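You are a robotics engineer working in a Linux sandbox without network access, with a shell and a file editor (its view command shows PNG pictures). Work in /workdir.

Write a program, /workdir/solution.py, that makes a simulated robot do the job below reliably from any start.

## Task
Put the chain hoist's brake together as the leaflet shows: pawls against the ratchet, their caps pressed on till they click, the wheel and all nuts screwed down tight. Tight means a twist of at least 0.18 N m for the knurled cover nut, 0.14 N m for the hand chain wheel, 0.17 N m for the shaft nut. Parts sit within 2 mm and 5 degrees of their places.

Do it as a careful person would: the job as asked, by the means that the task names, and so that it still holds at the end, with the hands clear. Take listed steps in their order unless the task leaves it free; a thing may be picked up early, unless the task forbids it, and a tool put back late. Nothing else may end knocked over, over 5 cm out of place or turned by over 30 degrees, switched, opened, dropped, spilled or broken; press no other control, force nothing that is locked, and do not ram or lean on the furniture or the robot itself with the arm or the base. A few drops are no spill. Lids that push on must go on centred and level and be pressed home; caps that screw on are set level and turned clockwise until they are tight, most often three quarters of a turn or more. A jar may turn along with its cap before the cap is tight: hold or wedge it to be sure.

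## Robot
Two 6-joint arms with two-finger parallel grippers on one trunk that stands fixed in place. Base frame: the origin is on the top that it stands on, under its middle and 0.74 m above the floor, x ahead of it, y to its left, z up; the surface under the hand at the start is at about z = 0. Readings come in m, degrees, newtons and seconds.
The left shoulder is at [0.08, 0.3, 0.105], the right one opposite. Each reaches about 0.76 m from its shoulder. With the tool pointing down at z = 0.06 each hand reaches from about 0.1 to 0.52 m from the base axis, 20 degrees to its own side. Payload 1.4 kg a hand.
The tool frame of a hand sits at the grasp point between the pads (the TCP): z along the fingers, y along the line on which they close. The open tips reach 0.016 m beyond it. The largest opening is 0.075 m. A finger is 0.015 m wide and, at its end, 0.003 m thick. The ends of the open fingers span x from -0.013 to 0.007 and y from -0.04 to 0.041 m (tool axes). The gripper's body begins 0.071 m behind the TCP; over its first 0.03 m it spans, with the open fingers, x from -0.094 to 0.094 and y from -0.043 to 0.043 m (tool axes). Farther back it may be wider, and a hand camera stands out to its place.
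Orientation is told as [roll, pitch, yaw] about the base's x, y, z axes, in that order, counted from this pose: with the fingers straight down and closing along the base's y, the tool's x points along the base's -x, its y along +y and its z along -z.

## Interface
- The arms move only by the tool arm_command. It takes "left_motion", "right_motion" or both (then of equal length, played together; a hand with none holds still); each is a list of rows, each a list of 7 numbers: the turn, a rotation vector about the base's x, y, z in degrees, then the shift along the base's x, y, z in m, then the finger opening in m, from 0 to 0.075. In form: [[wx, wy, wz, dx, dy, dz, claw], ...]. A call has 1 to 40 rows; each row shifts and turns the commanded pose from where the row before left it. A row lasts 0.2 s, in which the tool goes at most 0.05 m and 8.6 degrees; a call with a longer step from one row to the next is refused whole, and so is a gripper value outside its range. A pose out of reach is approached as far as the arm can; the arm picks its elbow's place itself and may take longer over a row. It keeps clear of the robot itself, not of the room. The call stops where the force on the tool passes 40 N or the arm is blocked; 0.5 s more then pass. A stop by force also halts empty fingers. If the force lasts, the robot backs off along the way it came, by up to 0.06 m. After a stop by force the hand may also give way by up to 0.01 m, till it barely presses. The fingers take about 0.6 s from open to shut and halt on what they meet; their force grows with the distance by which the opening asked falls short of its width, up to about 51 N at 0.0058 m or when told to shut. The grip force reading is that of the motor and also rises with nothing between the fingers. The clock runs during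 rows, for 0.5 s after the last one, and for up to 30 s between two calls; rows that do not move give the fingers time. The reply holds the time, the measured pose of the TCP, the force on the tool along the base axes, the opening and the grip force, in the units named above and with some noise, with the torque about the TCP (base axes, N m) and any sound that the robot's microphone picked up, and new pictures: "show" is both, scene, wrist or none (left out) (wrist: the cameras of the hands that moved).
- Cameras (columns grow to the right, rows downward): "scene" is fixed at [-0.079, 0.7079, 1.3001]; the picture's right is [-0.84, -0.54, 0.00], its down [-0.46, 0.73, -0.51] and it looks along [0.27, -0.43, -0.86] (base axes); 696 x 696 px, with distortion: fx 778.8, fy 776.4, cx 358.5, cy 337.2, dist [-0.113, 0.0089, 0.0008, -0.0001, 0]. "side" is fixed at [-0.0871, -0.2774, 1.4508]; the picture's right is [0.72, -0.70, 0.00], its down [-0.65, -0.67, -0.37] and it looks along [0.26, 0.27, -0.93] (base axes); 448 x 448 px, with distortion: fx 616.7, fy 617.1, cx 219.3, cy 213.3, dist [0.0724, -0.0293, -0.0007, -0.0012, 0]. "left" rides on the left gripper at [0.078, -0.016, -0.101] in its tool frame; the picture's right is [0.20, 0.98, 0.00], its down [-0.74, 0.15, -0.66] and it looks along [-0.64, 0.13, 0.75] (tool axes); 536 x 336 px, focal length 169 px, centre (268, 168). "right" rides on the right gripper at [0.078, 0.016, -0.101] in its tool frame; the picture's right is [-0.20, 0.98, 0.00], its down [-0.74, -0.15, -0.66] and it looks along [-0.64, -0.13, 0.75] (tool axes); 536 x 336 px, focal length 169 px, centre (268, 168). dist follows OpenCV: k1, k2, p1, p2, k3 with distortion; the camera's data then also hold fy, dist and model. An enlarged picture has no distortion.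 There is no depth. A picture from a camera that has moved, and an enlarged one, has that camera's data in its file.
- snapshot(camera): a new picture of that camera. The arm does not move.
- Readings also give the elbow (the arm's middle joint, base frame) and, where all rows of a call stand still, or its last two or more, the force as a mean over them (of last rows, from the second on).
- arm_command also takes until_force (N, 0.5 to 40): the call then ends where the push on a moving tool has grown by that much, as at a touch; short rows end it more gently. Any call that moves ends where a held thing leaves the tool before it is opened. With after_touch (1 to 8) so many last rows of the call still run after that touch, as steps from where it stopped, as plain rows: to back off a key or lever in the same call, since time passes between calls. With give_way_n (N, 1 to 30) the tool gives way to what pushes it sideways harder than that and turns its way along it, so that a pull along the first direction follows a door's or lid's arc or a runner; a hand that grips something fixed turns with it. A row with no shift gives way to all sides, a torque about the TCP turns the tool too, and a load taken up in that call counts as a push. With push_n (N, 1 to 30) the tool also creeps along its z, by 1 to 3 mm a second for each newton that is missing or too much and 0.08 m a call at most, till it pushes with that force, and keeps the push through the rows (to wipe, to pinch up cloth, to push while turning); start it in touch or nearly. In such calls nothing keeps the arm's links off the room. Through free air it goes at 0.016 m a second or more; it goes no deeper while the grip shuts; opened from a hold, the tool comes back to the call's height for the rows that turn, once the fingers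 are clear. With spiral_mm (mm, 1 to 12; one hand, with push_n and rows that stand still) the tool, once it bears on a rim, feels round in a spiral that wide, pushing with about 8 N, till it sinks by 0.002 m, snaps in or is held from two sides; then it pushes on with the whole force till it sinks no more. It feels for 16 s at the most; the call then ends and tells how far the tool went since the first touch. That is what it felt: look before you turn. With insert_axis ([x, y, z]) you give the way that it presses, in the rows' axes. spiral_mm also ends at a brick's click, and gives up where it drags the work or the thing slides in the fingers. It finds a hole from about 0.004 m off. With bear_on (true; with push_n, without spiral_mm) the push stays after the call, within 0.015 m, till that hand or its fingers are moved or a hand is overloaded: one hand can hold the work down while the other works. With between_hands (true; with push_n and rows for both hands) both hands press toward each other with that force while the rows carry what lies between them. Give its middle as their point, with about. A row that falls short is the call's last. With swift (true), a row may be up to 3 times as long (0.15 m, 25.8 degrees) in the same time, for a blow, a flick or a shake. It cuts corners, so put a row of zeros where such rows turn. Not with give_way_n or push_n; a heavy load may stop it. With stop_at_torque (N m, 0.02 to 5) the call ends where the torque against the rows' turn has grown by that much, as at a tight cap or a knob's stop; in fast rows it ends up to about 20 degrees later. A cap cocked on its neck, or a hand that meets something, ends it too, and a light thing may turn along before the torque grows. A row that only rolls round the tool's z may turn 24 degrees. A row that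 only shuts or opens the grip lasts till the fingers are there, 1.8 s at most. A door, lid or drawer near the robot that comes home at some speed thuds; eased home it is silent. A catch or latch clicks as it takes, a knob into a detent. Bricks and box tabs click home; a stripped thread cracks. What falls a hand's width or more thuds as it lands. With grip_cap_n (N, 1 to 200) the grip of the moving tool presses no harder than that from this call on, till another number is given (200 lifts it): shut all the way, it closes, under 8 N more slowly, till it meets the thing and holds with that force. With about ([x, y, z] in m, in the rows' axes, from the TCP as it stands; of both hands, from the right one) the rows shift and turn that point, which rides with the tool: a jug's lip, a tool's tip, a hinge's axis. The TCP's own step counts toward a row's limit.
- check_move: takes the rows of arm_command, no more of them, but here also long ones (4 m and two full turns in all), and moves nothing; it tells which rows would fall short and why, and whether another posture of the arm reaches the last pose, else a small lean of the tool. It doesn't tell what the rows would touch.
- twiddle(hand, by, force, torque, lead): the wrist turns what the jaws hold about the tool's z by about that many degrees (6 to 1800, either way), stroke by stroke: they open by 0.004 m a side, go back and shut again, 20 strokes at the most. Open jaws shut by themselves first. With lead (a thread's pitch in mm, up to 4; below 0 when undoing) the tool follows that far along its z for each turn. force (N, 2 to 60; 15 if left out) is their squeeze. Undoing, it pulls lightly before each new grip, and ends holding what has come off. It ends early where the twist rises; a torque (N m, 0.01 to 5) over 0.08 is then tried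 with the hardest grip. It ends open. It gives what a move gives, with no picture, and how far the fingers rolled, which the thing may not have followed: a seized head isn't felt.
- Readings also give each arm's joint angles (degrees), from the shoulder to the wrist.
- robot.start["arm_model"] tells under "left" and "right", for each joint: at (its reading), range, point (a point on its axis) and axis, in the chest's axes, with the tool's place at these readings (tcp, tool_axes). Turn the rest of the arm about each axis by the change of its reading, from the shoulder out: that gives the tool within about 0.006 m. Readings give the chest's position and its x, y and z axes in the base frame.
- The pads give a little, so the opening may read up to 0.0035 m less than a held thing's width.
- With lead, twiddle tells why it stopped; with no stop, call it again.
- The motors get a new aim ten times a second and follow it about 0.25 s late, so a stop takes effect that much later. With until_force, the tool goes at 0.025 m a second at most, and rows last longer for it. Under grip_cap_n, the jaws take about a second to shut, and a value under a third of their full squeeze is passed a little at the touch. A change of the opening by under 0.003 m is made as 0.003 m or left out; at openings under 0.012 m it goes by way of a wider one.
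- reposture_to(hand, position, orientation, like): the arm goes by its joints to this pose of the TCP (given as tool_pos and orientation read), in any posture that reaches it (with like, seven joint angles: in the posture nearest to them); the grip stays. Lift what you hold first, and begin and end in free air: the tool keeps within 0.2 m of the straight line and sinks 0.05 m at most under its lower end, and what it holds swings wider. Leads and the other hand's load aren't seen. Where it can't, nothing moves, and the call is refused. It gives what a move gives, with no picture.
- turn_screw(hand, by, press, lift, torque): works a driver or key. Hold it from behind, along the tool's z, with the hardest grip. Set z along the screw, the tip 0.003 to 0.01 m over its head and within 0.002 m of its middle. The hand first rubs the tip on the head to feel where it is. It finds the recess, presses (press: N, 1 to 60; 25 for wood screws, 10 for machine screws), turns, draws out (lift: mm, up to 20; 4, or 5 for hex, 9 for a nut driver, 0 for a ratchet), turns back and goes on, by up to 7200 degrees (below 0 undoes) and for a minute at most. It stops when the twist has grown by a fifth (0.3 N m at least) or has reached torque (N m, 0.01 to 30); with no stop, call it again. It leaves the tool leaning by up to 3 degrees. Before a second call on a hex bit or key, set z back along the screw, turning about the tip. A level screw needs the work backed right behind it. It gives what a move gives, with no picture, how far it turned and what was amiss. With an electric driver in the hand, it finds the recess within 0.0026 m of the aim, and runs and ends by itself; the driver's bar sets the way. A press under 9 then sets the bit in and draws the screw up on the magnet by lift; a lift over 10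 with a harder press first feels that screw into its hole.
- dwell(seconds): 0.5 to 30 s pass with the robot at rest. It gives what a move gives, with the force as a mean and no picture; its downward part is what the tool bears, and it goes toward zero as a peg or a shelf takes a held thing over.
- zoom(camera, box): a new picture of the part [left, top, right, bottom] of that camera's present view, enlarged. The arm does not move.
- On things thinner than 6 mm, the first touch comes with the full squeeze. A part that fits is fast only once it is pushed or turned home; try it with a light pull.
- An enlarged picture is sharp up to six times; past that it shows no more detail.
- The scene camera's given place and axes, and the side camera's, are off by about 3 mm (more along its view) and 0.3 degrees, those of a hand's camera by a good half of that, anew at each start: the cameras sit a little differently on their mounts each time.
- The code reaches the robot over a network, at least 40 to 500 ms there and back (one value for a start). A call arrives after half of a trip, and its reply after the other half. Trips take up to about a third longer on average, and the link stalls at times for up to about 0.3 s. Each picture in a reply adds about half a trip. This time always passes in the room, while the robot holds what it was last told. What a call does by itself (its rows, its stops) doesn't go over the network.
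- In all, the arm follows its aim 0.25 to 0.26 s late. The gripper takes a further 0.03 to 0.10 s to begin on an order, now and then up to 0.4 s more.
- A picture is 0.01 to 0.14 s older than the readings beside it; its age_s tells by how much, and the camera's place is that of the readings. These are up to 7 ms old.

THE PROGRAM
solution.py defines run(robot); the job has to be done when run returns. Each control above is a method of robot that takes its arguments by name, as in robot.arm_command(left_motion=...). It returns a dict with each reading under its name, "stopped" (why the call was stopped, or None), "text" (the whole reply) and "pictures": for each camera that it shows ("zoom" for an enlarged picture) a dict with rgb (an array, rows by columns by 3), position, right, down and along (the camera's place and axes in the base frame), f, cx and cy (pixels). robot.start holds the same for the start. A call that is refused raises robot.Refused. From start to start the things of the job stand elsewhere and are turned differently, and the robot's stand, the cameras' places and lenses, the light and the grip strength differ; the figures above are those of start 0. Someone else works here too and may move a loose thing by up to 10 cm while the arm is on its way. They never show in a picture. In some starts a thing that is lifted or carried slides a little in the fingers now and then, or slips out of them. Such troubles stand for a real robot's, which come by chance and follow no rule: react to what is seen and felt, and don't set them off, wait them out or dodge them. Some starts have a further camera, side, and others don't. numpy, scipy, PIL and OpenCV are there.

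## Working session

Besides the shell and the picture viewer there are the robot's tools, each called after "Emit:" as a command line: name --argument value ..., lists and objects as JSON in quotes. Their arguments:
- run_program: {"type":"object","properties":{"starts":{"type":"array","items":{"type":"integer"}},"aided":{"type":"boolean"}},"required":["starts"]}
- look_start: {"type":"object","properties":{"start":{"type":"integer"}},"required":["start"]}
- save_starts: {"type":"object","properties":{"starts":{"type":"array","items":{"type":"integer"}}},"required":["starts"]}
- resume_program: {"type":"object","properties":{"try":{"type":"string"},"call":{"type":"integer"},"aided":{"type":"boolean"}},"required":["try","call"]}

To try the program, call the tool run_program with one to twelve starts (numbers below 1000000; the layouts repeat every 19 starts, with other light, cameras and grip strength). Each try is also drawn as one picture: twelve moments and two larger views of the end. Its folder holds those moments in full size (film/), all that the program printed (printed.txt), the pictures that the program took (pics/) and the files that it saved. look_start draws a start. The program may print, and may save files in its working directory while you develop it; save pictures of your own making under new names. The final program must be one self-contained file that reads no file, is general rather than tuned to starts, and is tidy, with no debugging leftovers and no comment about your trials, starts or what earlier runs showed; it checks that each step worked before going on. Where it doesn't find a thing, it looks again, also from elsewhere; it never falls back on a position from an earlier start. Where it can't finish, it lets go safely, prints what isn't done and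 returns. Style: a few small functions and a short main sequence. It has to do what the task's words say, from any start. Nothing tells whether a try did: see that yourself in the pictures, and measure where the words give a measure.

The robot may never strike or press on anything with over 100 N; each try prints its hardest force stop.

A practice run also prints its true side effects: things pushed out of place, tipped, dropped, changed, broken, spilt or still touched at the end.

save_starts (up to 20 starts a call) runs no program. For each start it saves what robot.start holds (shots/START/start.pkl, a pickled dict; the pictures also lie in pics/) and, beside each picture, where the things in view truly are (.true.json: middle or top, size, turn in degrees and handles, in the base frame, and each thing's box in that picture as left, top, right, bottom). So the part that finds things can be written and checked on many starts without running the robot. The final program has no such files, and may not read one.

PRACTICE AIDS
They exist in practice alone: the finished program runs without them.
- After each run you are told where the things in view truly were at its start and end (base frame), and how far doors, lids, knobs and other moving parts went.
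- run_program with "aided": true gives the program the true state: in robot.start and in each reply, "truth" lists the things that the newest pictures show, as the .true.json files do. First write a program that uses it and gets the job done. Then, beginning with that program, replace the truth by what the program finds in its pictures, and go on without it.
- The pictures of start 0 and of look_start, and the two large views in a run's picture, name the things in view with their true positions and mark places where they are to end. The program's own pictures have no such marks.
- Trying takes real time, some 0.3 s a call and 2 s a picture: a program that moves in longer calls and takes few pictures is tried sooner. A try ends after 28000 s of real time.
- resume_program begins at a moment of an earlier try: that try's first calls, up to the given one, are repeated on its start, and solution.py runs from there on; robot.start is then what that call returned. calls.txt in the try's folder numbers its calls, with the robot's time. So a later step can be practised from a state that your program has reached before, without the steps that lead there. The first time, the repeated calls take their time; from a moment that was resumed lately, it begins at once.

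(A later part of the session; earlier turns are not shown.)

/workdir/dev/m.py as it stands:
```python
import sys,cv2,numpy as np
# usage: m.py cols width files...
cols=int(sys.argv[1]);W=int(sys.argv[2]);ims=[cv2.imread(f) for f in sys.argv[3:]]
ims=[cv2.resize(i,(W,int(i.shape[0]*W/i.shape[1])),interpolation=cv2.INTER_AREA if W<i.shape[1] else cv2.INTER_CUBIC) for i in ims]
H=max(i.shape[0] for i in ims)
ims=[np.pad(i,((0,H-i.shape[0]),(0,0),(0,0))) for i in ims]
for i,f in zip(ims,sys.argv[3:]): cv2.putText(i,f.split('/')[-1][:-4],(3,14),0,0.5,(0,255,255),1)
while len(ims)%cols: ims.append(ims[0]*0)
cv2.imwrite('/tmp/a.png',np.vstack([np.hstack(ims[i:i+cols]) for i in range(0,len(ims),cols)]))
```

```bash
cd /workdir; cat > dev/ev.sh <<'E'
#!/bin/bash
# ev.sh run start from to
awk -v a=$3 -v b=$4 '$1>=a && $1<=b' /workdir/runs/$1_start$2/dev.txt | grep -v " gauge \| exact \| creep " | awk '!($3=="found" && $4<0.25)' | sed -E 's/ +/ /g; s/\[ /[/g; s/^([0-9]+) [0-9.]+ /\1 /; s/was stopped on its way: the held thing left the tool//; s/(found|sight|held|inspect)( left| right)? ([0-9.]+) \[[^]]*\]/\1\2 \3/' | cut -c1-${5:-150}
E
chmod +x dev/ev.sh; dev/ev.sh 039 1 150 400; echo; dev/ev.sh 039 13 150 300
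```

```text
151 sight left 0.78 [196.94 395.52 21.59]
155 grip left w 29.2 None
157 held left 0.78 [197.56 395.34 49.96]
159 INJECTED [0.3226, 0.1992, 0.1789]
160 TROUBLE the left arm  (injected) bronze bush [([0.297, 0.22, 0.027], -166.0, 0, [0.024, 0.03])]
167 found 0.79 [294.52 230.15 22.38] bronze bush scene 0.79
169 inspect left 0.79 [295.45 225.9 24.98] 0.11
170 inspect left 0.76 [295.59 225.76 24.87] 0.24
171 FETCH bronze bush left 3.2 tilt 35 sweep 0
173 sight left 0.8 [294.47 225.41 24.7 ]
179 sight left 0.8 [295.32 225.53 25.4 ]
183 grip left w 29.2 None
185 held left 0.84 [294.98 225.78 53.82]
187 INJECTED [0.3209, 0.1949, 0.1596]
188 TROUBLE the left arm  (injected) bronze bush [([0.264, 0.216, 0.003], -31.0, 180, [0.0, 0.006])]
195 found 0.76 [261.6 228.52 1.01] bronze bush scene 0.76
197 inspect left 0.73 [261.1 220.83 2.29] 0.57
198 inspect left 0.75 [260.71 221.03 2.92] 0.75
199 FETCH bronze bush left 2.9 tilt 25 sweep 0
201 sight left 0.76 [260.04 222.2 2.37]
205 sight left 0.77 [260.44 220.53 2.43]
211 grip left w 29.0 None
213 TROUBLE the bronze bush is not well in the hand bronze bush [([0.263, 0.213, 0.003], -43.0, 180, [0.0, 0.006])]
220 found 0.75 [260.87 225.28 0.66] bronze bush scene 0.75
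222 inspect left 0.82 [260.71 218.71 0.83] 0.25
223 inspect left 0.81 [259.38 219.13 0.95] 0.08
224 FETCH bronze bush left 3.5 tilt 30 sweep 0
226 sight left 0.72 [259.94 217.74 1.1 ]
232 sight left 0.78 [260.7 217.33 1.8 ]
236 grip left w 29.0 None
238 held left 0.8 [263.33 219.32 29.47]
240 INJECTED [0.3322, 0.1855, 0.1803]
241 TROUBLE the left arm  (injected) bronze bush [([0.336, 0.184, 0.088], 7.0, 180, [0.085, 0.091])]
248 sight left 0.41 [359.39 155.63 95.58]
248 SEAT 0.41 [-4.66 3.35 12.51 0.38 1.69 1.58]
249 REGRIP bronze bush left 2.7 tilt 25
268 TROUBLE the bronze bush is not between the fingers bronze bush [([0.336, 0.184, 0.088], 7.0, 180, [0.085, 0.091])]
275 sight left 0.38 [359.8 154.38 96.08]
275 SEAT 0.38 [-3.3 -0.76 1.1 1.89 1.1 2.08]
278 sight left 0.3 [358.43 156.16 99.25]
278 SEAT 0.30 [-2.91 -0.1 4.01 -0.36 1.21 5.25]
281 found 0.72 [333.2 196.8 84.6] bronze bush scene 0.72
283 inspect left 0.74 [332.38 191.02 88.38] 1.41
284 inspect left 0.77 [332.49 191.17 88.04] 1.33
285 FETCH bronze bush left 5.6 tilt 40 sweep 0
287 sight left 0.75 [333.94 190.92 86.74]
291 sight left 0.77 [334.38 190.68 86.19]
302 TROUBLE the bronze bush is not between the fingers bronze bush [([0.337, 0.183, 0.088], 7.0, 180, [0.085, 0.091])]
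309 sight left 0.35 [359.71 154.04 96.28]
309 SEAT 0.35 [2.36 8.73 30.5 2.19 0.44 2.28]
312 sight left 0.28 [358.19 155.47 100.73]
312 SEAT 0.28 [-0.62 4.76 29.36 0.12 0.56 6.73]
315 found 0.6 [287.52 257.26 16.41] bronze bush scene 0.6
316 found 0.43 [426.2 262.1 15.2] bronze bush scene 0.43
317 found 0.49 [426.38 251.86 37.97] bronze bush scene 0.49
318 found 0.62 [336.7 258.19 11.9 ] bronze bush scene 0.62
319 found 0.62 [313.69 254.88 8.91] bronze bush scene 0.62
321 inspect left 0.71 [271.76 242.08 14.72] 51.99
322 inspect left 0.69 [276.12 242.44 18.04] 127.74
323 TURNOVER bronze bush left 27.6 128 to 59 [426.39 414.88 13.1 ]
325 sight left 0.65 [274.32 239.98 15.5 ]
329 sight left 0.29 [274.21 239.6 15.38]
330 TROUBLE the bronze bush is not where it was bronze bush [([0.273, 0.235, 0.035], 0.0, 171, [0.029, 0.04])]
337 found 0.44 [301.06 330.26 37.87] bronze bush scene 0.44
338 found 0.64 [297.74 244.34 15.43] bronze bush scene 0.64
339 found 0.59 [328.84 252.78 15.06] bronze bush scene 0.59
340 found 0.49 [217.41 293.55 26.64] bronze bush scene 0.49
341 found 0.57 [222.31 312.54 36.09] bronze bush scene 0.57
343 inspect left 0.72 [270.9 235.18 24.52] 128.77
344 inspect left 0.7 [270.78 234.13 24.71] 128.74
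345 TURNOVER bronze bush left 21.3 129 to 45 [419.88 386.17 10.97]
347 sight left 0.63 [268.32 228.73 17.38]
353 sight left 0.24 [268. 227.61 15.63]
354 TROUBLE the bronze bush is not where it was bronze bush [([0.161, 0.583, 0.003], 13.0, 180, [0.0, 0.006])]

150 grip left w 29.2 None
152 held left 0.75 [253.31 258.64 49.09]
154 INJECTED [0.2725, 0.231, 0.1113]
155 TROUBLE the left arm  (injected) bronze bush [([0.255, 0.261, 0.024], -68.0, 0, [0.021, 0.027])]
162 found 0.7 [332.18 342.6 35.51] bronze bush scene 0.7
164 inspect left 0.48 [337.77 353.3 32.99] 129.62
165 inspect left 0.68 [336.54 351.91 32.59] 52.15
166 FETCH bronze bush left 3.7 tilt 35 sweep 0
168 sight left 0.19 [327.14 372.39 33.91]
169 TROUBLE the bronze bush is not where it was bronze bush [([0.255, 0.261, 0.024], -68.0, 0, [0.021, 0.027])]
176 found 0.7 [336.74 347.43 35. ] bronze bush scene 0.7
178 inspect left 0.68 [337.85 341.26 19.48] 37.59
179 inspect left 0.71 [339.39 342.84 25.41] 37.7
180 FETCH bronze bush left 2.9 tilt 30 sweep 0
182 sight left 0.21 [333.89 343.68 29.65]
183 TROUBLE the bronze bush is not where it was bronze bush [([0.255, 0.261, 0.024], -68.0, 0, [0.021, 0.027])]
190 found 0.69 [332.57 340.75 33.85] bronze bush scene 0.69
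192 inspect left 0.68 [320.09 332.14 36.39] 58.17
193 inspect left 0.69 [325.99 333.17 38.44] 121.9
194 TROUBLE there is no way to grip the bronze bush bronze bush [([0.255, 0.261, 0.024], -68.0, 0, [0.021, 0.027])]
196 TURNOVER bronze bush left 17.3 122 to 33 [395.49 405.67 17.91]
198 sight left 0.25 [331.95 325.16 33.34]
199 TROUBLE the bronze bush is not where it was bronze bush [([0.255, 0.261, 0.024], -68.0, 0, [0.021, 0.027])]
206 found 0.7 [332.14 342.57 35.27] bronze bush scene 0.7
208 inspect left 0.68 [333.22 345.62 29.52] 38.65
209 inspect left 0.72 [336.7 346.61 34.53] 141.43
210 TURNOVER bronze bush left 22.0 141 to 57 [418.29 383.84 13.28]
212 sight left 0.66 [335.31 344.01 32.29]
218 sight left 0.32 [333.97 343.73 28.78]
219 TROUBLE the bronze bush is not where it was bronze bush [([0.255, 0.261, 0.024], -68.0, 0, [0.021, 0.027])]
226 found 0.69 [331.39 344.13 34.62] bronze bush scene 0.69
228 inspect left 0.7 [331.01 330.96 47.06] 104.02
229 inspect left 0.68 [325.32 329.42 45.93] 75.74
230 TURNOVER bronze bush left 9.6 76 to 21 [444.45 415.86 6.25]
232 sight left 0.7 [319.24 329.08 43.52]
238 sight left 0.51 [317.74 328.23 43.09]
245 TROUBLE the bronze bush is not between the fingers bronze bush [([0.255, 0.261, 0.024], -68.0, 0, [0.021, 0.027])]
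252 found 0.7 [336.71 347.41 34.81] bronze bush scene 0.7
254 inspect left 0.51 [343.76 345.5 49.93] 100.59
255 inspect left 0.54 [346.82 346.33 50.25] 100.59
256 FETCH bronze bush left 6.5 tilt 45 sweep 0
258 sight left 0.19 [344.67 346.51 52.79]
259 TROUBLE the bronze bush is not where it was bronze bush [([0.255, 0.261, 0.024], -68.0, 0, [0.021, 0.027])]
```

```bash
cd /workdir; r=runs/039_start1/tr; q=runs/039_start13/tr; python3 dev/m.py 4 380 $r/0213_TROUBLE_w.jpg $r/0248_sight.jpg $r/0302_TROUBLE_w.jpg $r/0315_found.jpg $r/0322_inspect.jpg $r/0344_inspect.jpg $q/0162_found.jpg $q/0165_inspect.jpg; awk '$1>=205 && $1<=213' runs/039_start1/moves.txt | cut -c1-200;  awk '$1>=292 && $1<=302' runs/039_start1/moves.txt | cut -c1-200
```

```text
206 253.9 l 1 [-0.3, -0.7, -0.6, 0.9, -2.3, 9.1] 41.8 {} -> [265.2, 226.3, 33.6] F [1.9, -0.2, 0.5] M [-0.04, -0.02, -0.03] w 42.1 0.0 
207 255.1 l 3 [0.6, 0.1, 0.3, -0.5, -0.2, -9.6] 41.8 {} -> [263.3, 227.0, 25.3] F [1.5, 0.6, 0.9] M [0.0, 0.08, 0.0] w 42.1 0.0 
208 255.9 l 1 [-0.9, -0.3, -0.6, 0.8, -0.2, 10.2] 41.8 {} -> [265.9, 227.7, 34.4] F [-0.3, 0.5, -3.0] M [0.01, -0.08, 0.04] w 42.1 0.0 
209 257.0 l 3 [0.9, 0.2, 0.6, -0.7, -0.3, -10.5] 41.8 {} -> [264.0, 226.8, 24.8] F [0.6, 0.0, 1.9] M [-0.01, 0.08, -0.04] w 42.1 0.1 
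210 258.2 l 3 [-0.0, -0.0, 0.0, -0.4, -0.4, -10.1] 41.8 {} -> [264.5, 226.0, 15.8] F [-2.3, 2.9, 9.4] M [-0.61, -0.71, -0.11] w 41.6 0.0 
211 259.7 l 1 [0.0, 0.0, 0.0, 0.0, 0.0, 0.0] 0.0 {} -> [263.9, 226.8, 14.7] F [-2.6, 1.2, 5.2] M [-0.12, 0.02, -0.01] w 29.0 50.0 
212 260.9 l 3 [-0.0, -0.0, 0.0, 0.3, -0.0, 30.1] 0.0 {} -> [265.3, 227.0, 43.1] F [-0.3, 0.1, -2.2] M [-0.02, -0.04, -0.02] w 0.0 35.5 stopped in row 3 (left hand): the held thing left the tool; the c
292 350.7 l 1 [0.0, -0.6, -0.4, 0.7, 1.5, 9.2] 41.8 {} -> [337.6, 193.2, 110.0] F [-1.7, 0.8, -3.2] M [-0.07, -0.04, 0.03] w 41.6 0.0 
293 351.9 l 3 [0.4, 0.1, 0.4, -0.2, -1.2, -10.0] 41.8 {} -> [335.7, 193.4, 102.5] F [1.6, -0.4, 2.5] M [0.03, 0.04, -0.04] w 41.6 0.1 
294 352.6 l 1 [-0.3, -0.3, -0.6, 0.7, 2.4, 11.1] 41.8 {} -> [338.1, 194.8, 111.8] F [-0.3, -0.1, -2.5] M [-0.04, -0.09, 0.01] w 41.6 0.0 
295 353.8 l 3 [0.6, 0.2, 0.7, -0.2, -1.8, -11.2] 41.8 {} -> [336.7, 192.4, 103.2] F [0.1, -0.3, 2.8] M [0.01, 0.05, -0.08] w 41.6 0.0 
296 354.8 l 2 [-0.8, -0.4, -1.0, 0.3, 4.0, 11.9] 41.8 {} -> [339.1, 196.2, 114.0] F [-0.7, -0.2, -1.8] M [-0.02, -0.08, 0.04] w 41.6 0.0 
297 356.1 l 4 [0.8, 0.3, 0.9, -0.3, -2.5, -12.5] 41.8 {} -> [337.3, 195.7, 103.1] F [-0.2, -0.1, 2.6] M [-0.01, 0.1, -0.04] w 41.6 0.0 
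298 357.1 l 2 [-1.0, -0.4, -1.2, -0.1, 2.2, 13.1] 41.8 {} -> [339.2, 197.6, 115.0] F [-0.9, 0.6, -2.5] M [-0.05, -0.03, 0.05] w 41.6 0.1 
299 358.5 l 4 [1.0, 0.4, 1.2, -0.4, -3.2, -13.7] 41.8 {} -> [336.9, 195.9, 101.5] F [0.2, 0.5, 1.1] M [0.02, 0.08, -0.07] w 41.6 0.1 
300 359.6 l 3 [0.1, -0.0, -0.2, -0.3, -1.2, -9.3] 41.8 {} -> [337.4, 194.7, 96.7] F [-4.7, 1.3, 13.9] M [-0.41, -0.1, -0.14] w 41.4 0.0 
301 360.6 l 1 [0.0, 0.0, 0.0, 0.0, 0.0, 0.0] 0.0 {} -> [338.6, 194.8, 93.8] F [0.1, 1.0, 1.2] M [0.03, -0.04, 0.03] w 0.0 25.5 
```

View /tmp/a.png

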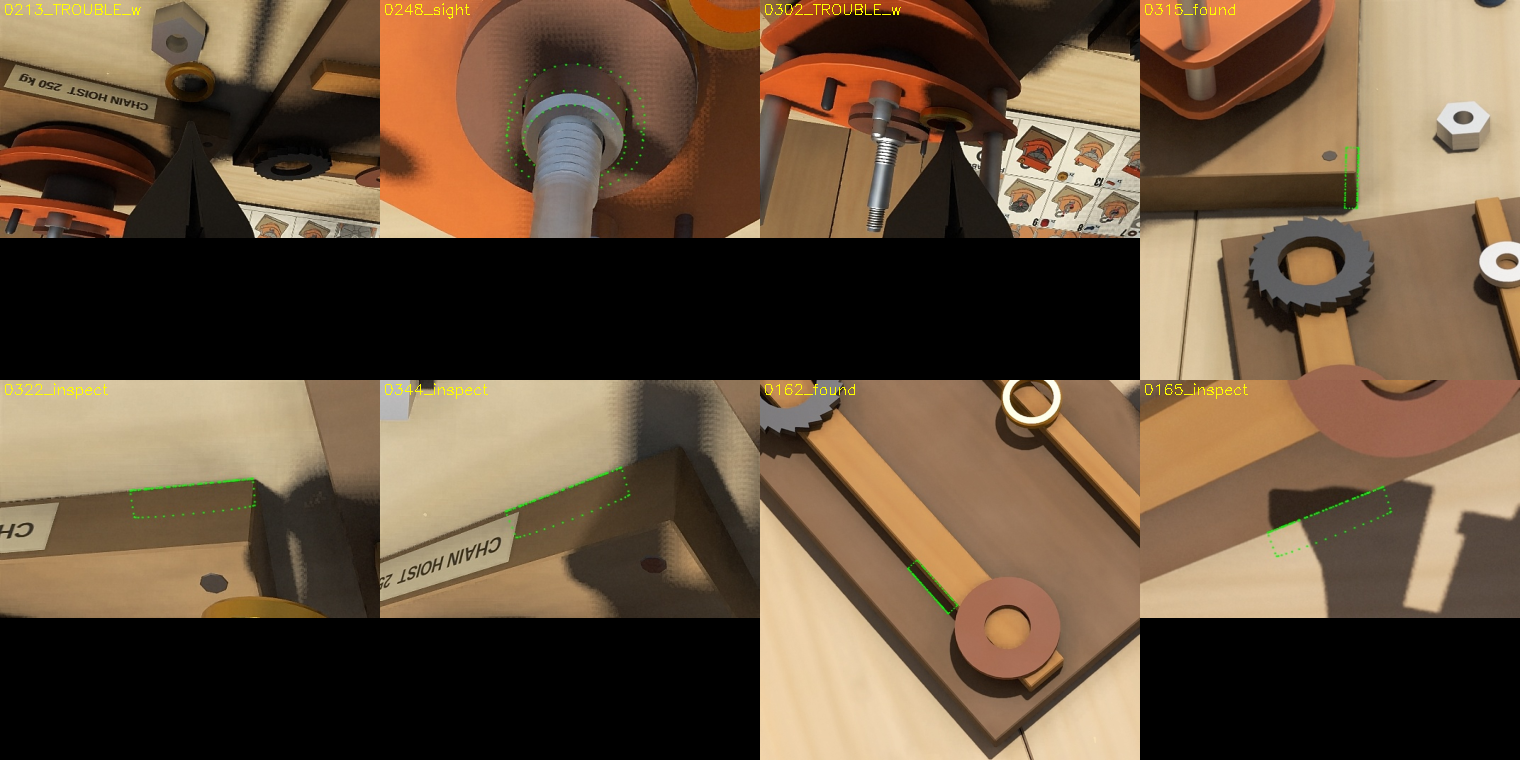

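```bash
cd /workdir; wc -l src/*.py; cat solution.py; ls runs | tail -5
```

```text
  124 src/a_geom.py
  251 src/b_models.py
  188 src/c_vision.py
  210 src/d_arm.py
  278 src/e_plan.py
  104 src/e_seek.py
  171 src/f_bench.py
  106 src/g_survey.py
  301 src/h_skills.py
  145 src/i_main.py
 1878 total
import sys; sys.path.insert(0,'/workdir/dev')
import dbg, core, inject
def run(robot):
    core.run(inject.install(robot,0.45,dbg.start_no()))
038_start8
039_start1
039_start10
039_start13
039_start8
```

```bash
cd /workdir; cat src/a_geom.py src/b_models.py
```

```text
"""Assembles the brake of a chain hoist. Lengths are in mm, angles in degrees, poses are 4x4 matrices.

Every part is known by a small solid model whose edges are fitted to the pictures. The fixed hoist serves as
the gauge against which each arm's readings are corrected.
"""
import itertools
from dataclasses import dataclass, field, replace

import cv2
import numpy as np
from scipy.spatial import ConvexHull
from scipy.spatial.transform import Rotation

inv = np.linalg.inv
norm = np.linalg.norm
random = np.random.default_rng(0)


class Trouble(Exception):
    """A step that did not work."""


# ---------------------------------------------------------------- poses

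def shift(x=0.0, y=0.0, z=0.0):
    pose = np.tile(np.eye(4), np.broadcast(x, y, z).shape + (1, 1))
    pose[..., 0, 3], pose[..., 1, 3], pose[..., 2, 3] = x, y, z
    return pose


def turn(axis, angle):
    i, j = {"x": (1, 2), "y": (2, 0), "z": (0, 1)}[axis]
    pose = np.tile(np.eye(4), np.shape(angle) + (1, 1))
    pose[..., i, i] = pose[..., j, j] = np.cos(np.radians(angle))
    pose[..., j, i] = np.sin(np.radians(angle))
    pose[..., i, j] = -pose[..., j, i]
    return pose


def twist(step):
    """The pose for a rotation vector followed by a shift."""
    step = np.asarray(step, float)
    pose = shift(*step.T[3:])
    pose[..., :3, :3] = Rotation.from_rotvec(step[..., :3], degrees=True).as_matrix()
    return pose


def untwist(pose):
    return np.concatenate([Rotation.from_matrix(pose[..., :3, :3]).as_rotvec(degrees=True), pose[..., :3, 3]], -1)


def apply(pose, points):
    if pose.ndim == 2:
        return points @ pose[:3, :3].T + pose[:3, 3]
    return points @ pose[..., :3, :3].swapaxes(-1, -2) + pose[..., None, :3, 3]


def difference(start, end):
    """The turn and the shift from one pose to another, in the base's axes."""
    return np.concatenate([untwist(end @ inv(start))[..., :3], end[..., :3, 3] - start[..., :3, 3]], -1)


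def moved(pose, step):
    return shift(*(pose[:3, 3] + step[3:])) @ twist([*step[:3], 0, 0, 0]) @ shift(*-pose[:3, 3]) @ pose


def yaw_of(pose):
    return np.degrees(np.arctan2(pose[1, 0], pose[0, 0]))


def lean_of(pose):
    return np.degrees(np.arccos(np.clip(pose[..., 2, 2], -1, 1)))


def levelled(pose):
    return shift(*pose[:3, 3]) @ turn("z", yaw_of(pose))


def turned_like(pose, other):
    """The pose, turned about its own z to match the other."""
    return pose @ turn("z", yaw_of(inv(pose) @ other))


# ---------------------------------------------------------------- kinematics

DOWN = np.diag([-1.0, 1, -1, 1])
LOWEST = np.array([-140, -88, 24, -88, -88, -118])
HIGHEST = np.array([140, 118, 175, 88, 88, 118])
UPPER_ARM, FOREARM, WRIST, HAND = 264, (245, 60), 74, (-44, 0, -166.3)


def chain(joints):
    """Frames of shoulder, elbow, wrist, hand and tool, counted from the arm's foot."""
    swing, lift, bend, pitch, lean, roll = np.moveaxis(joints, -1, 0)
    shoulder = shift(z=105) @ turn("z", swing) @ shift(20) @ turn("y", lift)
    elbow = shoulder @ shift(z=UPPER_ARM) @ turn("y", bend - 90)
    wrist = elbow @ shift(FOREARM[0], 0, FOREARM[1]) @ turn("y", pitch - 90)
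    hand = wrist @ shift(z=-WRIST) @ turn("x", lean) @ turn("z", roll)
    return shoulder, elbow, wrist, hand, hand @ shift(*HAND) @ DOWN


def solve(tool):
    """Joint angles for tool poses counted from the arm's foot. For a pose that is too far, the arm is straight."""
    hand = tool @ DOWN @ shift(*-np.array(HAND))
    x, y, z = np.moveaxis(hand[..., :3, 3], -1, 0)
    swing = np.arctan2(y, x)
    rest = turn("z", -np.degrees(swing)) @ hand
    tip = np.arctan2(rest[..., 0, 2], rest[..., 2, 2])
    lean = -np.arcsin(rest[..., 1, 2].clip(-1, 1))
    roll = np.arctan2(rest[..., 1, 0], rest[..., 1, 1])
    out, up = np.hypot(x, y) - 20 + WRIST * np.sin(tip), z - 105 + WRIST * np.cos(tip)
    fore = np.hypot(*FOREARM)
    cosine = (out ** 2 + up ** 2 - UPPER_ARM ** 2 - fore ** 2) / (2 * UPPER_ARM * fore)
    knee = np.arccos(cosine.clip(-1, 1))
    lift = np.arctan2(out, up) - np.arctan2(fore * np.sin(knee), UPPER_ARM + fore * np.cos(knee))
    bend = knee + np.arctan2(FOREARM[1], FOREARM[0])
    return np.degrees(np.stack([swing, lift, bend, np.pi + tip - lift - bend, lean, roll], -1))


def leeway(joints):
    """How far the joints are from their limits."""
    return np.minimum(joints - LOWEST, HIGHEST - joints).min(-1)


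# ---------------------------------------------------------------- models

def circle(radius, x=0, y=0, corners=40, phase=0):
    angle = np.radians(phase + np.arange(corners) * 360 / corners)
    return np.c_[x + radius * np.cos(angle), y + radius * np.sin(angle)]


def rectangle(half_x, half_y, x=0, y=0):
    return np.array([(half_x, -half_y), (half_x, half_y), (-half_x, half_y), (-half_x, -half_y)]) + [x, y]


def hull(*outlines):
    points = np.vstack(outlines)
    return points[ConvexHull(points).vertices]


class Prism:
    """An upright solid with an anticlockwise outline. A clockwise outline is the rim of a hole."""

    def __init__(self, corners, bottom, top, rims=("bottom", "top"), tint=None):
        self.corners, self.bottom, self.top, self.rims, self.tint = np.array(corners, float), bottom, top, rims, tint
        sides = np.roll(self.corners, -1, 0) - self.corners
        lengths = norm(sides, axis=1)
        self.along = sides / lengths[:, None]
        self.normals = self.along[:, ::-1] * [1, -1]
        self.opaque = (self.corners * self.normals).sum(1) @ lengths > 0
        self.sharp = (self.along * np.roll(self.along, 1, 0)).sum(1) < 0.7
        counts = np.maximum(1, np.round(lengths / 2)).astype(int)
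        self.side = np.repeat(np.arange(len(counts)), counts)
        fractions = np.concatenate([(np.arange(n) + 0.5) / n for n in counts])
        self.rim = self.corners[self.side] + sides[self.side] * fractions[:, None]
        self.levels = np.linspace(bottom, top, 2 * max(1, int((top - bottom) / 1.5)) + 1)[1::2]
        walls = ConvexHull(self.corners[::1 if self.sharp.any() or len(counts) < 20 else 2]).equations
        self.planes = np.vstack([np.insert(walls, 2, 0, 1), [0, 0, 1, -top], [0, 0, -1, bottom]])
        self.middle = self.corners.mean(0)
        radii = norm(self.corners - self.middle, axis=1)
        self.radius, self.round = radii.max(), len(radii) >= 12 and np.ptp(radii) < 4
        spots = self.rim[::len(self.rim) // 12 + 1]
        self.face = np.insert(self.middle + 0.75 * (spots - self.middle), 2, top, 1)

    def edges(self, eye):
        """Points and directions of the edges that face the eye."""
        front = ((eye[:2] - self.corners) * self.normals).sum(1) > 0
        points, along = [np.zeros((0, 3))], [np.zeros((0, 3))]
        for rim, level, open_to_eye in (("top", self.top, eye[2] > self.top),
                                        ("bottom", self.bottom, eye[2] < self.bottom)):
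            if rim in self.rims:
                seen = front[self.side] | open_to_eye
                points.append(np.insert(self.rim[seen], 2, level, 1))
                along.append(np.insert(self.along[self.side][seen], 2, 0, 1))
        if self.opaque and self.top - self.bottom > 1:
            for corner in self.corners[(front != np.roll(front, 1)) | (self.sharp & front)]:
                points.append(np.c_[np.tile(corner, (len(self.levels), 1)), self.levels])
                along.append(np.tile([0.0, 0, 1], (len(self.levels), 1)))
        return np.vstack(points), np.vstack(along)

    def distance(self, points):
        """How far points are from this solid and all that is under it."""
        if self.round:
            beside = norm(points[:, :2] - self.middle, axis=1) - self.radius
        else:
            beside = (points @ self.planes[:-2, :3].T + self.planes[:-2, 3]).max(1)
        above = points[:, 2] - self.top
        return np.hypot(beside.clip(0), above.clip(0)) + np.maximum(beside, above).clip(None, 0)

    def placed(self, pose):
        """This solid after a shift and a turn about the vertical."""
        corners = apply(pose, np.insert(self.corners, 2, 0, 1))[:, :2]
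        return Prism(corners, self.bottom + pose[2, 3], self.top + pose[2, 3], self.rims, self.tint)


class Wire:
    """A line of edges that is always in view."""
    opaque = False

    def __init__(self, corners, counts, tint=None):
        corners, self.tint = np.array(corners, float), tint
        sides = np.diff(corners, axis=0)
        self.points = np.vstack([np.linspace(a, b, 2 * n + 1)[1::2] for a, b, n in zip(corners, corners[1:], counts)])
        self.along = np.repeat(sides / norm(sides, axis=1)[:, None], counts, 0)
        self.face = 0.9 * self.points[::5] + 0.1 * self.points.mean(0)

    def edges(self, eye):
        return self.points, self.along


def finger_outlines(width):
    corners = [(6.3, 18.5, -40), (5.7, 7.57, -12.3), (5.7, 2.8, 14.55), (5.7, -0.1, 14.55), (-6.2, -0.1, 14.25),
               (-31.1, 0.4, -15)]
    return [Wire([(x, s * (width / 2 + y), z) for x, y, z in corners], [14, 20, 8, 8, 20]) for s in (1, -1)]


def rod(radius, bottom, top, x=0, y=0, **options):
    return Prism(circle(radius, x, y), bottom, top, **options)


def bore(radius, bottom, top, x=0):
    return Prism(circle(radius, x)[::-1], bottom, top)


def ring(radius, height, hole, tint):
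    return [rod(radius, 0, height, tint=tint), bore(hole, 0, height)]


# Tints are the logarithms of red over green and of blue over green, less those of the table.
STEEL, PAPER, BLUE, RED = (-.14, .27), (-.1, .2), (-.4, .62), (.95, .15)
ORANGE, BRASS, BROWN = (.6, -.4), (.2, -.65), (.36, 0)
PLATE = 85
STUD, POST = 47, 70


def hoist_model():
    model = [Prism(hull(circle(64, corners=48), circle(16, 0, POST, 24), circle(16, 0, -POST, 24)), -5, 0, tint=ORANGE),
             rod(7, 0, 30, rims=["bottom"]), rod(6.5, 30, 59, rims=["top"]), rod(5, 59, 71.5)]
    for s in (1, -1):
        model += [rod(7, 0, 76, y=s * POST), rod(4, 76, 86.6, y=s * POST), rod(2.5, 0, 13.3, s * 44.56, s * 24.97),
                  rod(7, 0, 8, s * STUD), rod(4, 8, 16.7, s * STUD), rod(3, 16.7, 23, s * STUD)]
    return [solid.placed(shift(z=PLATE)) for solid in model]


def pawl_model():
    angle = np.radians(np.linspace(55.5, 317, 30))
    return [Prism([*8.8 * np.c_[np.cos(angle), np.sin(angle)], (20.4, 6.9), (23, 25.4)], 0, 8, tint=BLUE), bore(4.3, 0, 8)]


def ratchet_model():
    teeth = np.stack([circle(29.4, corners=24), circle(26.5, corners=24, phase=0.5)], 1).reshape(-1, 2)
    return [Prism(teeth, 0, 6, tint=STEEL), bore(16, 0, 6)]


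def hexagon(flats, bottom, top):
    return Prism(circle(flats / np.sqrt(3), corners=6, phase=30), bottom, top, tint=STEEL)


@dataclass(eq=False)
class Kind:
    """What a part looks like and how it is held: by faces so far apart, about a level, with the tips so high,
    from these sides and so far off its middle. After a fall it may lie tipped by one of the falls."""
    name: str
    model: list
    width: float
    level: float
    tips: float
    yaws: np.ndarray = field(default_factory=lambda: np.arange(0, 360, 10))
    period: float = 0
    offsets: np.ndarray = 0
    falls: tuple = (0,)

    @property
    def height(self):
        return max(solid.top for solid in self.model)

    @property
    def radius(self):
        return max(norm(solid.corners, axis=1).max() for solid in self.model)

    @property
    def round(self):
        return len(self.yaws) > 6

    @property
    def room(self):
        return [solid for solid in self.model if solid.opaque]

    @property
    def footprint(self):
        return np.vstack([np.insert(solid.rim[::4], 2, 0, 1) for solid in self.model])

    @property
    def turns(self):
        return np.arange(0, self.period or 1, 12 if self.radius > 60 else 90)

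    @property
    def stances(self):
        """The ways in which it may lie on a place."""
        poses = np.array([turn("z", yaw) @ turn("y", fall) @ shift(z=-self.height / 2) for fall in self.falls
                          for yaw in range(0, self.period or (360 if fall == 90 else 1), 30)])
        return shift(z=-self.lowest(poses)) @ poses

    def bounds(self, pose):
        return apply(pose, np.vstack([self.footprint, self.footprint + [0, 0, self.height]]))

    def lowest(self, pose):
        return self.bounds(pose)[..., 2].min(-1)

    def place(self, pose):
        """The place under its middle on which it lies."""
        return shift(*apply(pose, np.array([0, 0, self.height / 2]))[:2], self.lowest(pose))


@dataclass(eq=False)
class Fixture:
    """What a thing that stays in its place looks like, the room that it takes up, and how it may be turned."""
    name: str
    model: list
    room: list
    radius: float
    turns: np.ndarray


FLATS = np.arange(30, 360, 60)
MECHANISM = hoist_model()
HUB = Kind("brake hub", [rod(26, 0, 6, tint=STEEL), rod(11, 6, 16.2), bore(7.2, 0, 17.8)], 22, 12, 7.5)
DISC = Kind("friction disc", ring(26, 3, 11.4, BROWN), 52, 1.5, -1.5)
BUSH = Kind("bronze bush", ring(14.9, 6, 11.25, BRASS), 29.8, 3.5, 0.5, falls=(0, 90))
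RATCHET = Kind("ratchet ring", ratchet_model(), 58.5, 3.5, 0.5, falls=(0, 180))
PAWL = Kind("pawl", pawl_model(), 17.6, 5, 1, np.array([43, 30, 17, 223, 210, 197]), 360, falls=(0, 180))
CAP = Kind("pawl cap", [rod(7.45, 0, 10.5, rims=["bottom"], tint=RED), rod(6.2, 11.9, 12, rims=["top"]),
                        bore(3.1, 0, 7)], 14.9, 8, 3, falls=(0, 90, 180))
WHEEL = Kind("hand chain wheel", [hexagon(30.35, 24.85, 39), bore(7, 25, 39), Prism(circle(54.12, corners=12), 10.4, 13.4),
                                  Prism(circle(54.12, corners=12), 21.85, 24.85, tint=STEEL)], 30, 34, 29, FLATS + 60)
WASHER = Kind("check washer", ring(13, 4, 5.2, STEEL), 26, 2.2, 0)
SHAFT_NUT = Kind("shaft nut", [hexagon(24, 0, 11), bore(5.25, 0, 11)], 24, 6.5, 1.5, FLATS, falls=(0, 90))
GUARD = Kind("wheel guard", [Prism(rectangle(87.8, 26.85), 14.3, 17, tint=ORANGE), bore(4.8, 14.3, 17, POST),
                             bore(4.8, 14.3, 17, -POST), Prism(rectangle(60, 26.85), 0, 14.3, ["bottom"])],
             54, 11, 4, np.tile([0, 180], 3), 180, np.repeat([0, -45, 45], 2))
COVER_NUT = Kind("knurled cover nut", [rod(13.5, 3, 13, tint=BRASS), rod(8.9, 0, 3, rims=["bottom"]), bore(4.25, 0, 13)],
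                 27, 8.5, 3, falls=(0, 90, 180))
ON_REST = [(HUB, shift(-85, -45, 21)), (BUSH, shift(-5, -45, 21)), (WASHER, shift(70, -45, 21)),
           (DISC, shift(-88, 45, 21)), (DISC, shift(-2, 45, 21)), (RATCHET, shift(87, 45, 21))]
ON_TABLE = [GUARD, WHEEL, PAWL, PAWL, CAP, CAP, COVER_NUT, COVER_NUT, SHAFT_NUT]

STAND = [Prism(rectangle(75, 100), 0, 23), rod(64, 23, 80, rims=[]), rod(28, 59, 68, 119), bore(17, 59, 68, 119)]
RAILS = [Prism(rectangle(125, 85), 0, 12), Prism(rectangle(115, 11, y=45), 12, 21),
         Prism(rectangle(115, 6, y=-45), 12, 21)]
HOIST = Fixture("hoist", MECHANISM + STAND, MECHANISM + STAND[:3] + [Prism(rectangle(45, 10, 60), 0, 70)], 130,
                np.arange(-80, 81, 10))
REST = Fixture("parts rest", RAILS + [solid.placed(pose) for kind, pose in ON_REST for solid in kind.model], RAILS, 150,
               np.arange(0, 360, 8))
LEAFLET = Fixture("leaflet", [Wire([(0, -210, 3), (0, 210, 3), (150, 210, 260), (150, -210, 260), (0, -210, 3)],
                                   [30, 22, 30, 22], PAPER)],
                  [Prism(rectangle(100 - 12.5 * k, 210, 100 + 12.5 * k), 43 * k, 43 * k + 43) for k in range(6)], 260,
                  np.arange(-72, 73, 6))


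@dataclass(eq=False)
class Part:
    """A part or a fixture, and where it was last seen. One that has gone astray may lean, and on anything."""
    kind: Kind
    pose: np.ndarray
    fitted: bool = False
    astray: bool = False

    def solids(self):
        if lean_of(self.pose) > 5:
            points = self.kind.bounds(self.pose)
            return [Prism(hull(points[:, :2]), points[:, 2].min(), points[:, 2].max())]
        return [solid.placed(self.pose) for solid in self.kind.room]

    def screens(self, margin):
        return [solid.planes - [0, 0, 0, margin] for solid in self.solids()]
```

```bash
cd /workdir; cat src/c_vision.py
```

```text
# ---------------------------------------------------------------- fitting models to pictures

class View:
    """A picture, the pose of its camera, and the solids that may stand in its way."""

    def __init__(self, picture, pose=None, screens=()):
        self.lens = np.array([[picture["f"], 0, picture["cx"]],
                              [0, picture.get("fy", picture["f"]), picture["cy"]], [0, 0, 1]])
        self.rgb = picture["rgb"]
        if "dist" in picture:
            self.rgb = cv2.undistort(self.rgb, self.lens, np.array(picture["dist"]))
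        self.pose = camera_pose(picture) if pose is None else pose
        self.screens = list(screens)
        self.image = cv2.GaussianBlur(self.rgb.astype(np.float32), (0, 0), 0.7)
        self.size = np.array(self.rgb.shape[1::-1])
        self.fields = {}

    def pixels(self, points):
        seen = apply(inv(self.pose), points)
        return seen[..., :2] / seen[..., 2:].clip(1) * self.lens.diagonal()[:2] + self.lens[:2, 2] - 0.5

    def shows(self, pixels):
        return ((pixels > 2) & (pixels < self.size - 3)).all(-1)

    def scale(self, pose):
        """Pixels per mm at a pose."""
        return self.lens[0, 0] / max((inv(self.pose) @ pose)[2, 3], 30)

    def edge_field(self, blur):
        """Edge strength times the doubled direction of the gradient."""
        blur = round(max(blur, 0.5), 1)
        if blur not in self.fields:
            image = np.log(self.image + 25)
            gx, gy = (cv2.Sobel(image, cv2.CV_32F, i, 1 - i, scale=1 / 8) for i in (1, 0))
            xx, yy, xy = (gx * gx).sum(2), (gy * gy).sum(2), (gx * gy).sum(2)
            doubled = np.dstack([xx - yy, 2 * xy]) / (xx + yy + 0.05 ** 2)[..., None]
            self.fields[blur] = cv2.GaussianBlur(doubled, (0, 0), blur)
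        return self.fields[blur]


def camera_pose(picture):
    pose = shift(*1000 * np.array(picture["position"]))
    axes = np.column_stack([picture["right"], picture["down"], picture["along"]])
    pose[:3, :3] = Rotation.from_matrix(axes).as_matrix()
    return pose


def sample(image, pixels):
    return cv2.remap(image, pixels.astype(np.float32), None, cv2.INTER_LINEAR)


def hidden(points, eye, planes):
    """Which points a convex solid, given by its planes, hides from the eye."""
    near, far = points @ planes[:, :3].T + planes[:, 3], planes[:, :3] @ eye + planes[:, 3]
    crossing = near / np.where(near == far, 1e-9, near - far)
    enter = np.where(near > 0, np.where(far > 0, np.inf, crossing), 0).max(1)
    leave = np.where((near <= 0) & (far > 0), crossing, 1).min(1)
    return enter < leave


def unscreened(points, view):
    seen = np.ones(len(points), bool)
    for planes in view.screens:
        seen &= ~hidden(points, view.pose[:3, 3], planes)
    return seen


def outline(model, pose, view):
    """Points on the edges of a model that the view can see, and their directions, in the model's frame."""
    eye = apply(inv(pose), view.pose[:3, 3])
    edges = [solid.edges(eye) for solid in model]
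    points, along = (np.vstack(column) for column in zip(*edges))
    owner = np.repeat(np.arange(len(model)), [len(e[0]) for e in edges])
    seen = unscreened(apply(pose, points), view)
    for i, solid in enumerate(model):
        if solid.opaque:
            seen &= (owner == i) | ~hidden(points, eye, solid.planes + [0, 0, 0, 0.3])
    return points[seen], along[seen]


def projected(view, poses, points, along):
    """Pixels of edge points, the edges' directions there, and pixels per mm along them."""
    pixels = view.pixels(apply(poses, points))
    direction = (view.pixels(apply(poses, points + 0.1 * along)) - pixels) * 10
    length = norm(direction, axis=-1, keepdims=True) + 1e-9
    return pixels, direction / length, length[..., 0]


def edges_across(view, pixels, direction, reach):
    """Offsets and weights of the strongest picture edges on a line across each model edge."""
    step = max(0.5, reach / 24)
    offsets = np.arange(-int(reach / step) - 2, int(reach / step) + 3) * step
    line = pixels[:, None] + (direction[:, ::-1] * [1, -1])[:, None] * offsets[:, None]
    profile = sum(sample(view.image, line + k * direction[:, None]) for k in (-1.5, 0, 1.5)) / 3
    slope = np.gradient(profile, offsets, axis=1)
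    steep, contrast = norm(slope, axis=2), norm(slope / (profile + 25), axis=2)[:, 1:-1]
    left, middle, right = steep[:, :-2], steep[:, 1:-1], steep[:, 2:]
    at = offsets[1:-1] + step * np.clip(0.5 * (left - right) / np.minimum(left - 2 * middle + right, -1e-9), -.5, .5)
    weight = ((middle >= left) & (middle > right)) * contrast ** 2 / (contrast ** 2 + 0.04 ** 2)
    weight *= np.sqrt(contrast / contrast.max(1, keepdims=True).clip(1e-6))
    best = np.argsort(-weight, 1)[:, :4]
    return np.take_along_axis(at, best, 1), np.take_along_axis(weight, best, 1)


def edge_equations(model, pose, view, tolerance):
    points, along = outline(model, pose, view)
    pixels, direction, length = projected(view, pose, points, along)
    inside = view.shows(pixels)
    if inside.sum() < 5:
        return None
    points, pixels, direction = points[inside], pixels[inside], direction[inside]
    to_camera = inv(view.pose) @ pose
    seen = apply(to_camera, points)
    zoom = view.lens[0, 0] / seen[:, 2]
    spread = max(0.6, tolerance * np.median(zoom))
    at, weight = edges_across(view, pixels, direction, 3 * spread + 1)
    normal = direction[:, ::-1] * [1, -1]
    pull = np.c_[normal, -(normal * seen[:, :2]).sum(1) / seen[:, 2]] * zoom[:, None] @ to_camera[:3, :3] / spread
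    return np.c_[np.radians(np.cross(points, pull)), pull], at / spread, weight, np.minimum(1, length[inside] / zoom)


@dataclass
class Fit:
    pose: np.ndarray
    score: float = 0.0
    certainty: np.ndarray = None


def fit(model, views, guess, spread, tolerances=(1.5, 1, 0.6, 0.4, 0.25), start=None):
    """Pulls a model's edges onto the pictures' edges. The spread is that of the guess, in the model's frame."""
    found = Fit(guess if start is None else start)
    prior = np.diag(1 / np.square(spread))
    for tolerance in tolerances:
        equations = [e for e in (edge_equations(model, found.pose, v, tolerance) for v in views) if e]
        if not equations:
            return Fit(found.pose)
        slopes, at, weight, length = (np.concatenate(column) for column in zip(*equations))
        back, step = prior @ untwist(inv(guess) @ found.pose), np.zeros(6)
        for _ in range(10):
            match = weight * np.exp(-0.5 * (at - (slopes @ step)[:, None]) ** 2)
            total = match.sum(1)
            trust = length * total / (total + 0.3) / 4
            certainty = slopes.T @ (slopes * trust[:, None])
            step = np.linalg.solve(prior + certainty, slopes.T @ (trust * (match * at).sum(1) / (total + 1e-9)) - back)
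        found = Fit(found.pose @ twist(step), match.max(1) @ length / (length.sum() + 3), certainty)
    return found


def likeness(model, view, poses, blur):
    """A quick score of how well the model's outline lies on edges, for many similar poses."""
    points, along = outline(model, poses[0], view)
    if len(points) < 5:
        return np.zeros(len(poses))
    every = max(1, len(points) // 150)
    pixels, direction, _ = projected(view, poses, points[::every], along[::every])
    edge, (dx, dy) = sample(view.edge_field(blur), pixels), np.moveaxis(direction, -1, 0)
    return -(edge[..., 0] * (dx * dx - dy * dy) + edge[..., 1] * 2 * dx * dy).mean(1)


def search(model, view, guess, spread, pivot=None, count=1500):
    """The few most promising poses around a guess. They are spread about the pivot, or the guess itself."""
    pivot = guess if pivot is None else pivot
    steps = random.normal(size=(count, 6)) * spread
    steps[0] = 0
    blur = np.clip(0.25 * max(spread[3:]) * view.scale(guess), 1.5, 12)
    for narrowing in (0.3, 0.12, 0.05):
        poses = pivot @ twist(steps) @ inv(pivot) @ guess
        best = np.argsort(-likeness(model, view, poses, blur))[:30]
        steps = np.repeat(steps[best], count // 30, 0)
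        steps += random.normal(size=steps.shape) * spread * narrowing
        blur = max(1.2, 0.55 * blur)
    return poses[best[:12:3]]


def best_fit(model, views, guess, spread, pivot=None, count=1500):
    """Searches in the last view, and fits to all."""
    spread = np.asarray(spread, float)
    loose = spread if pivot is None else [5, 5, 5, 30, 30, 30]
    starts = [guess, *search(model, views[-1], guess, spread, pivot, count)]
    return max((fit(model, views, guess, loose, start=start) for start in starts), key=lambda f: f.score)


def fallen_fit(kind, view, place, doubt):
    """The best fit of a part that may lie about a place in any way."""
    spread = [12, 12, 20, doubt, doubt, doubt]
    return max((best_fit(kind.model, [view], place @ stance, spread) for stance in kind.stances), key=lambda f: f.score)
```

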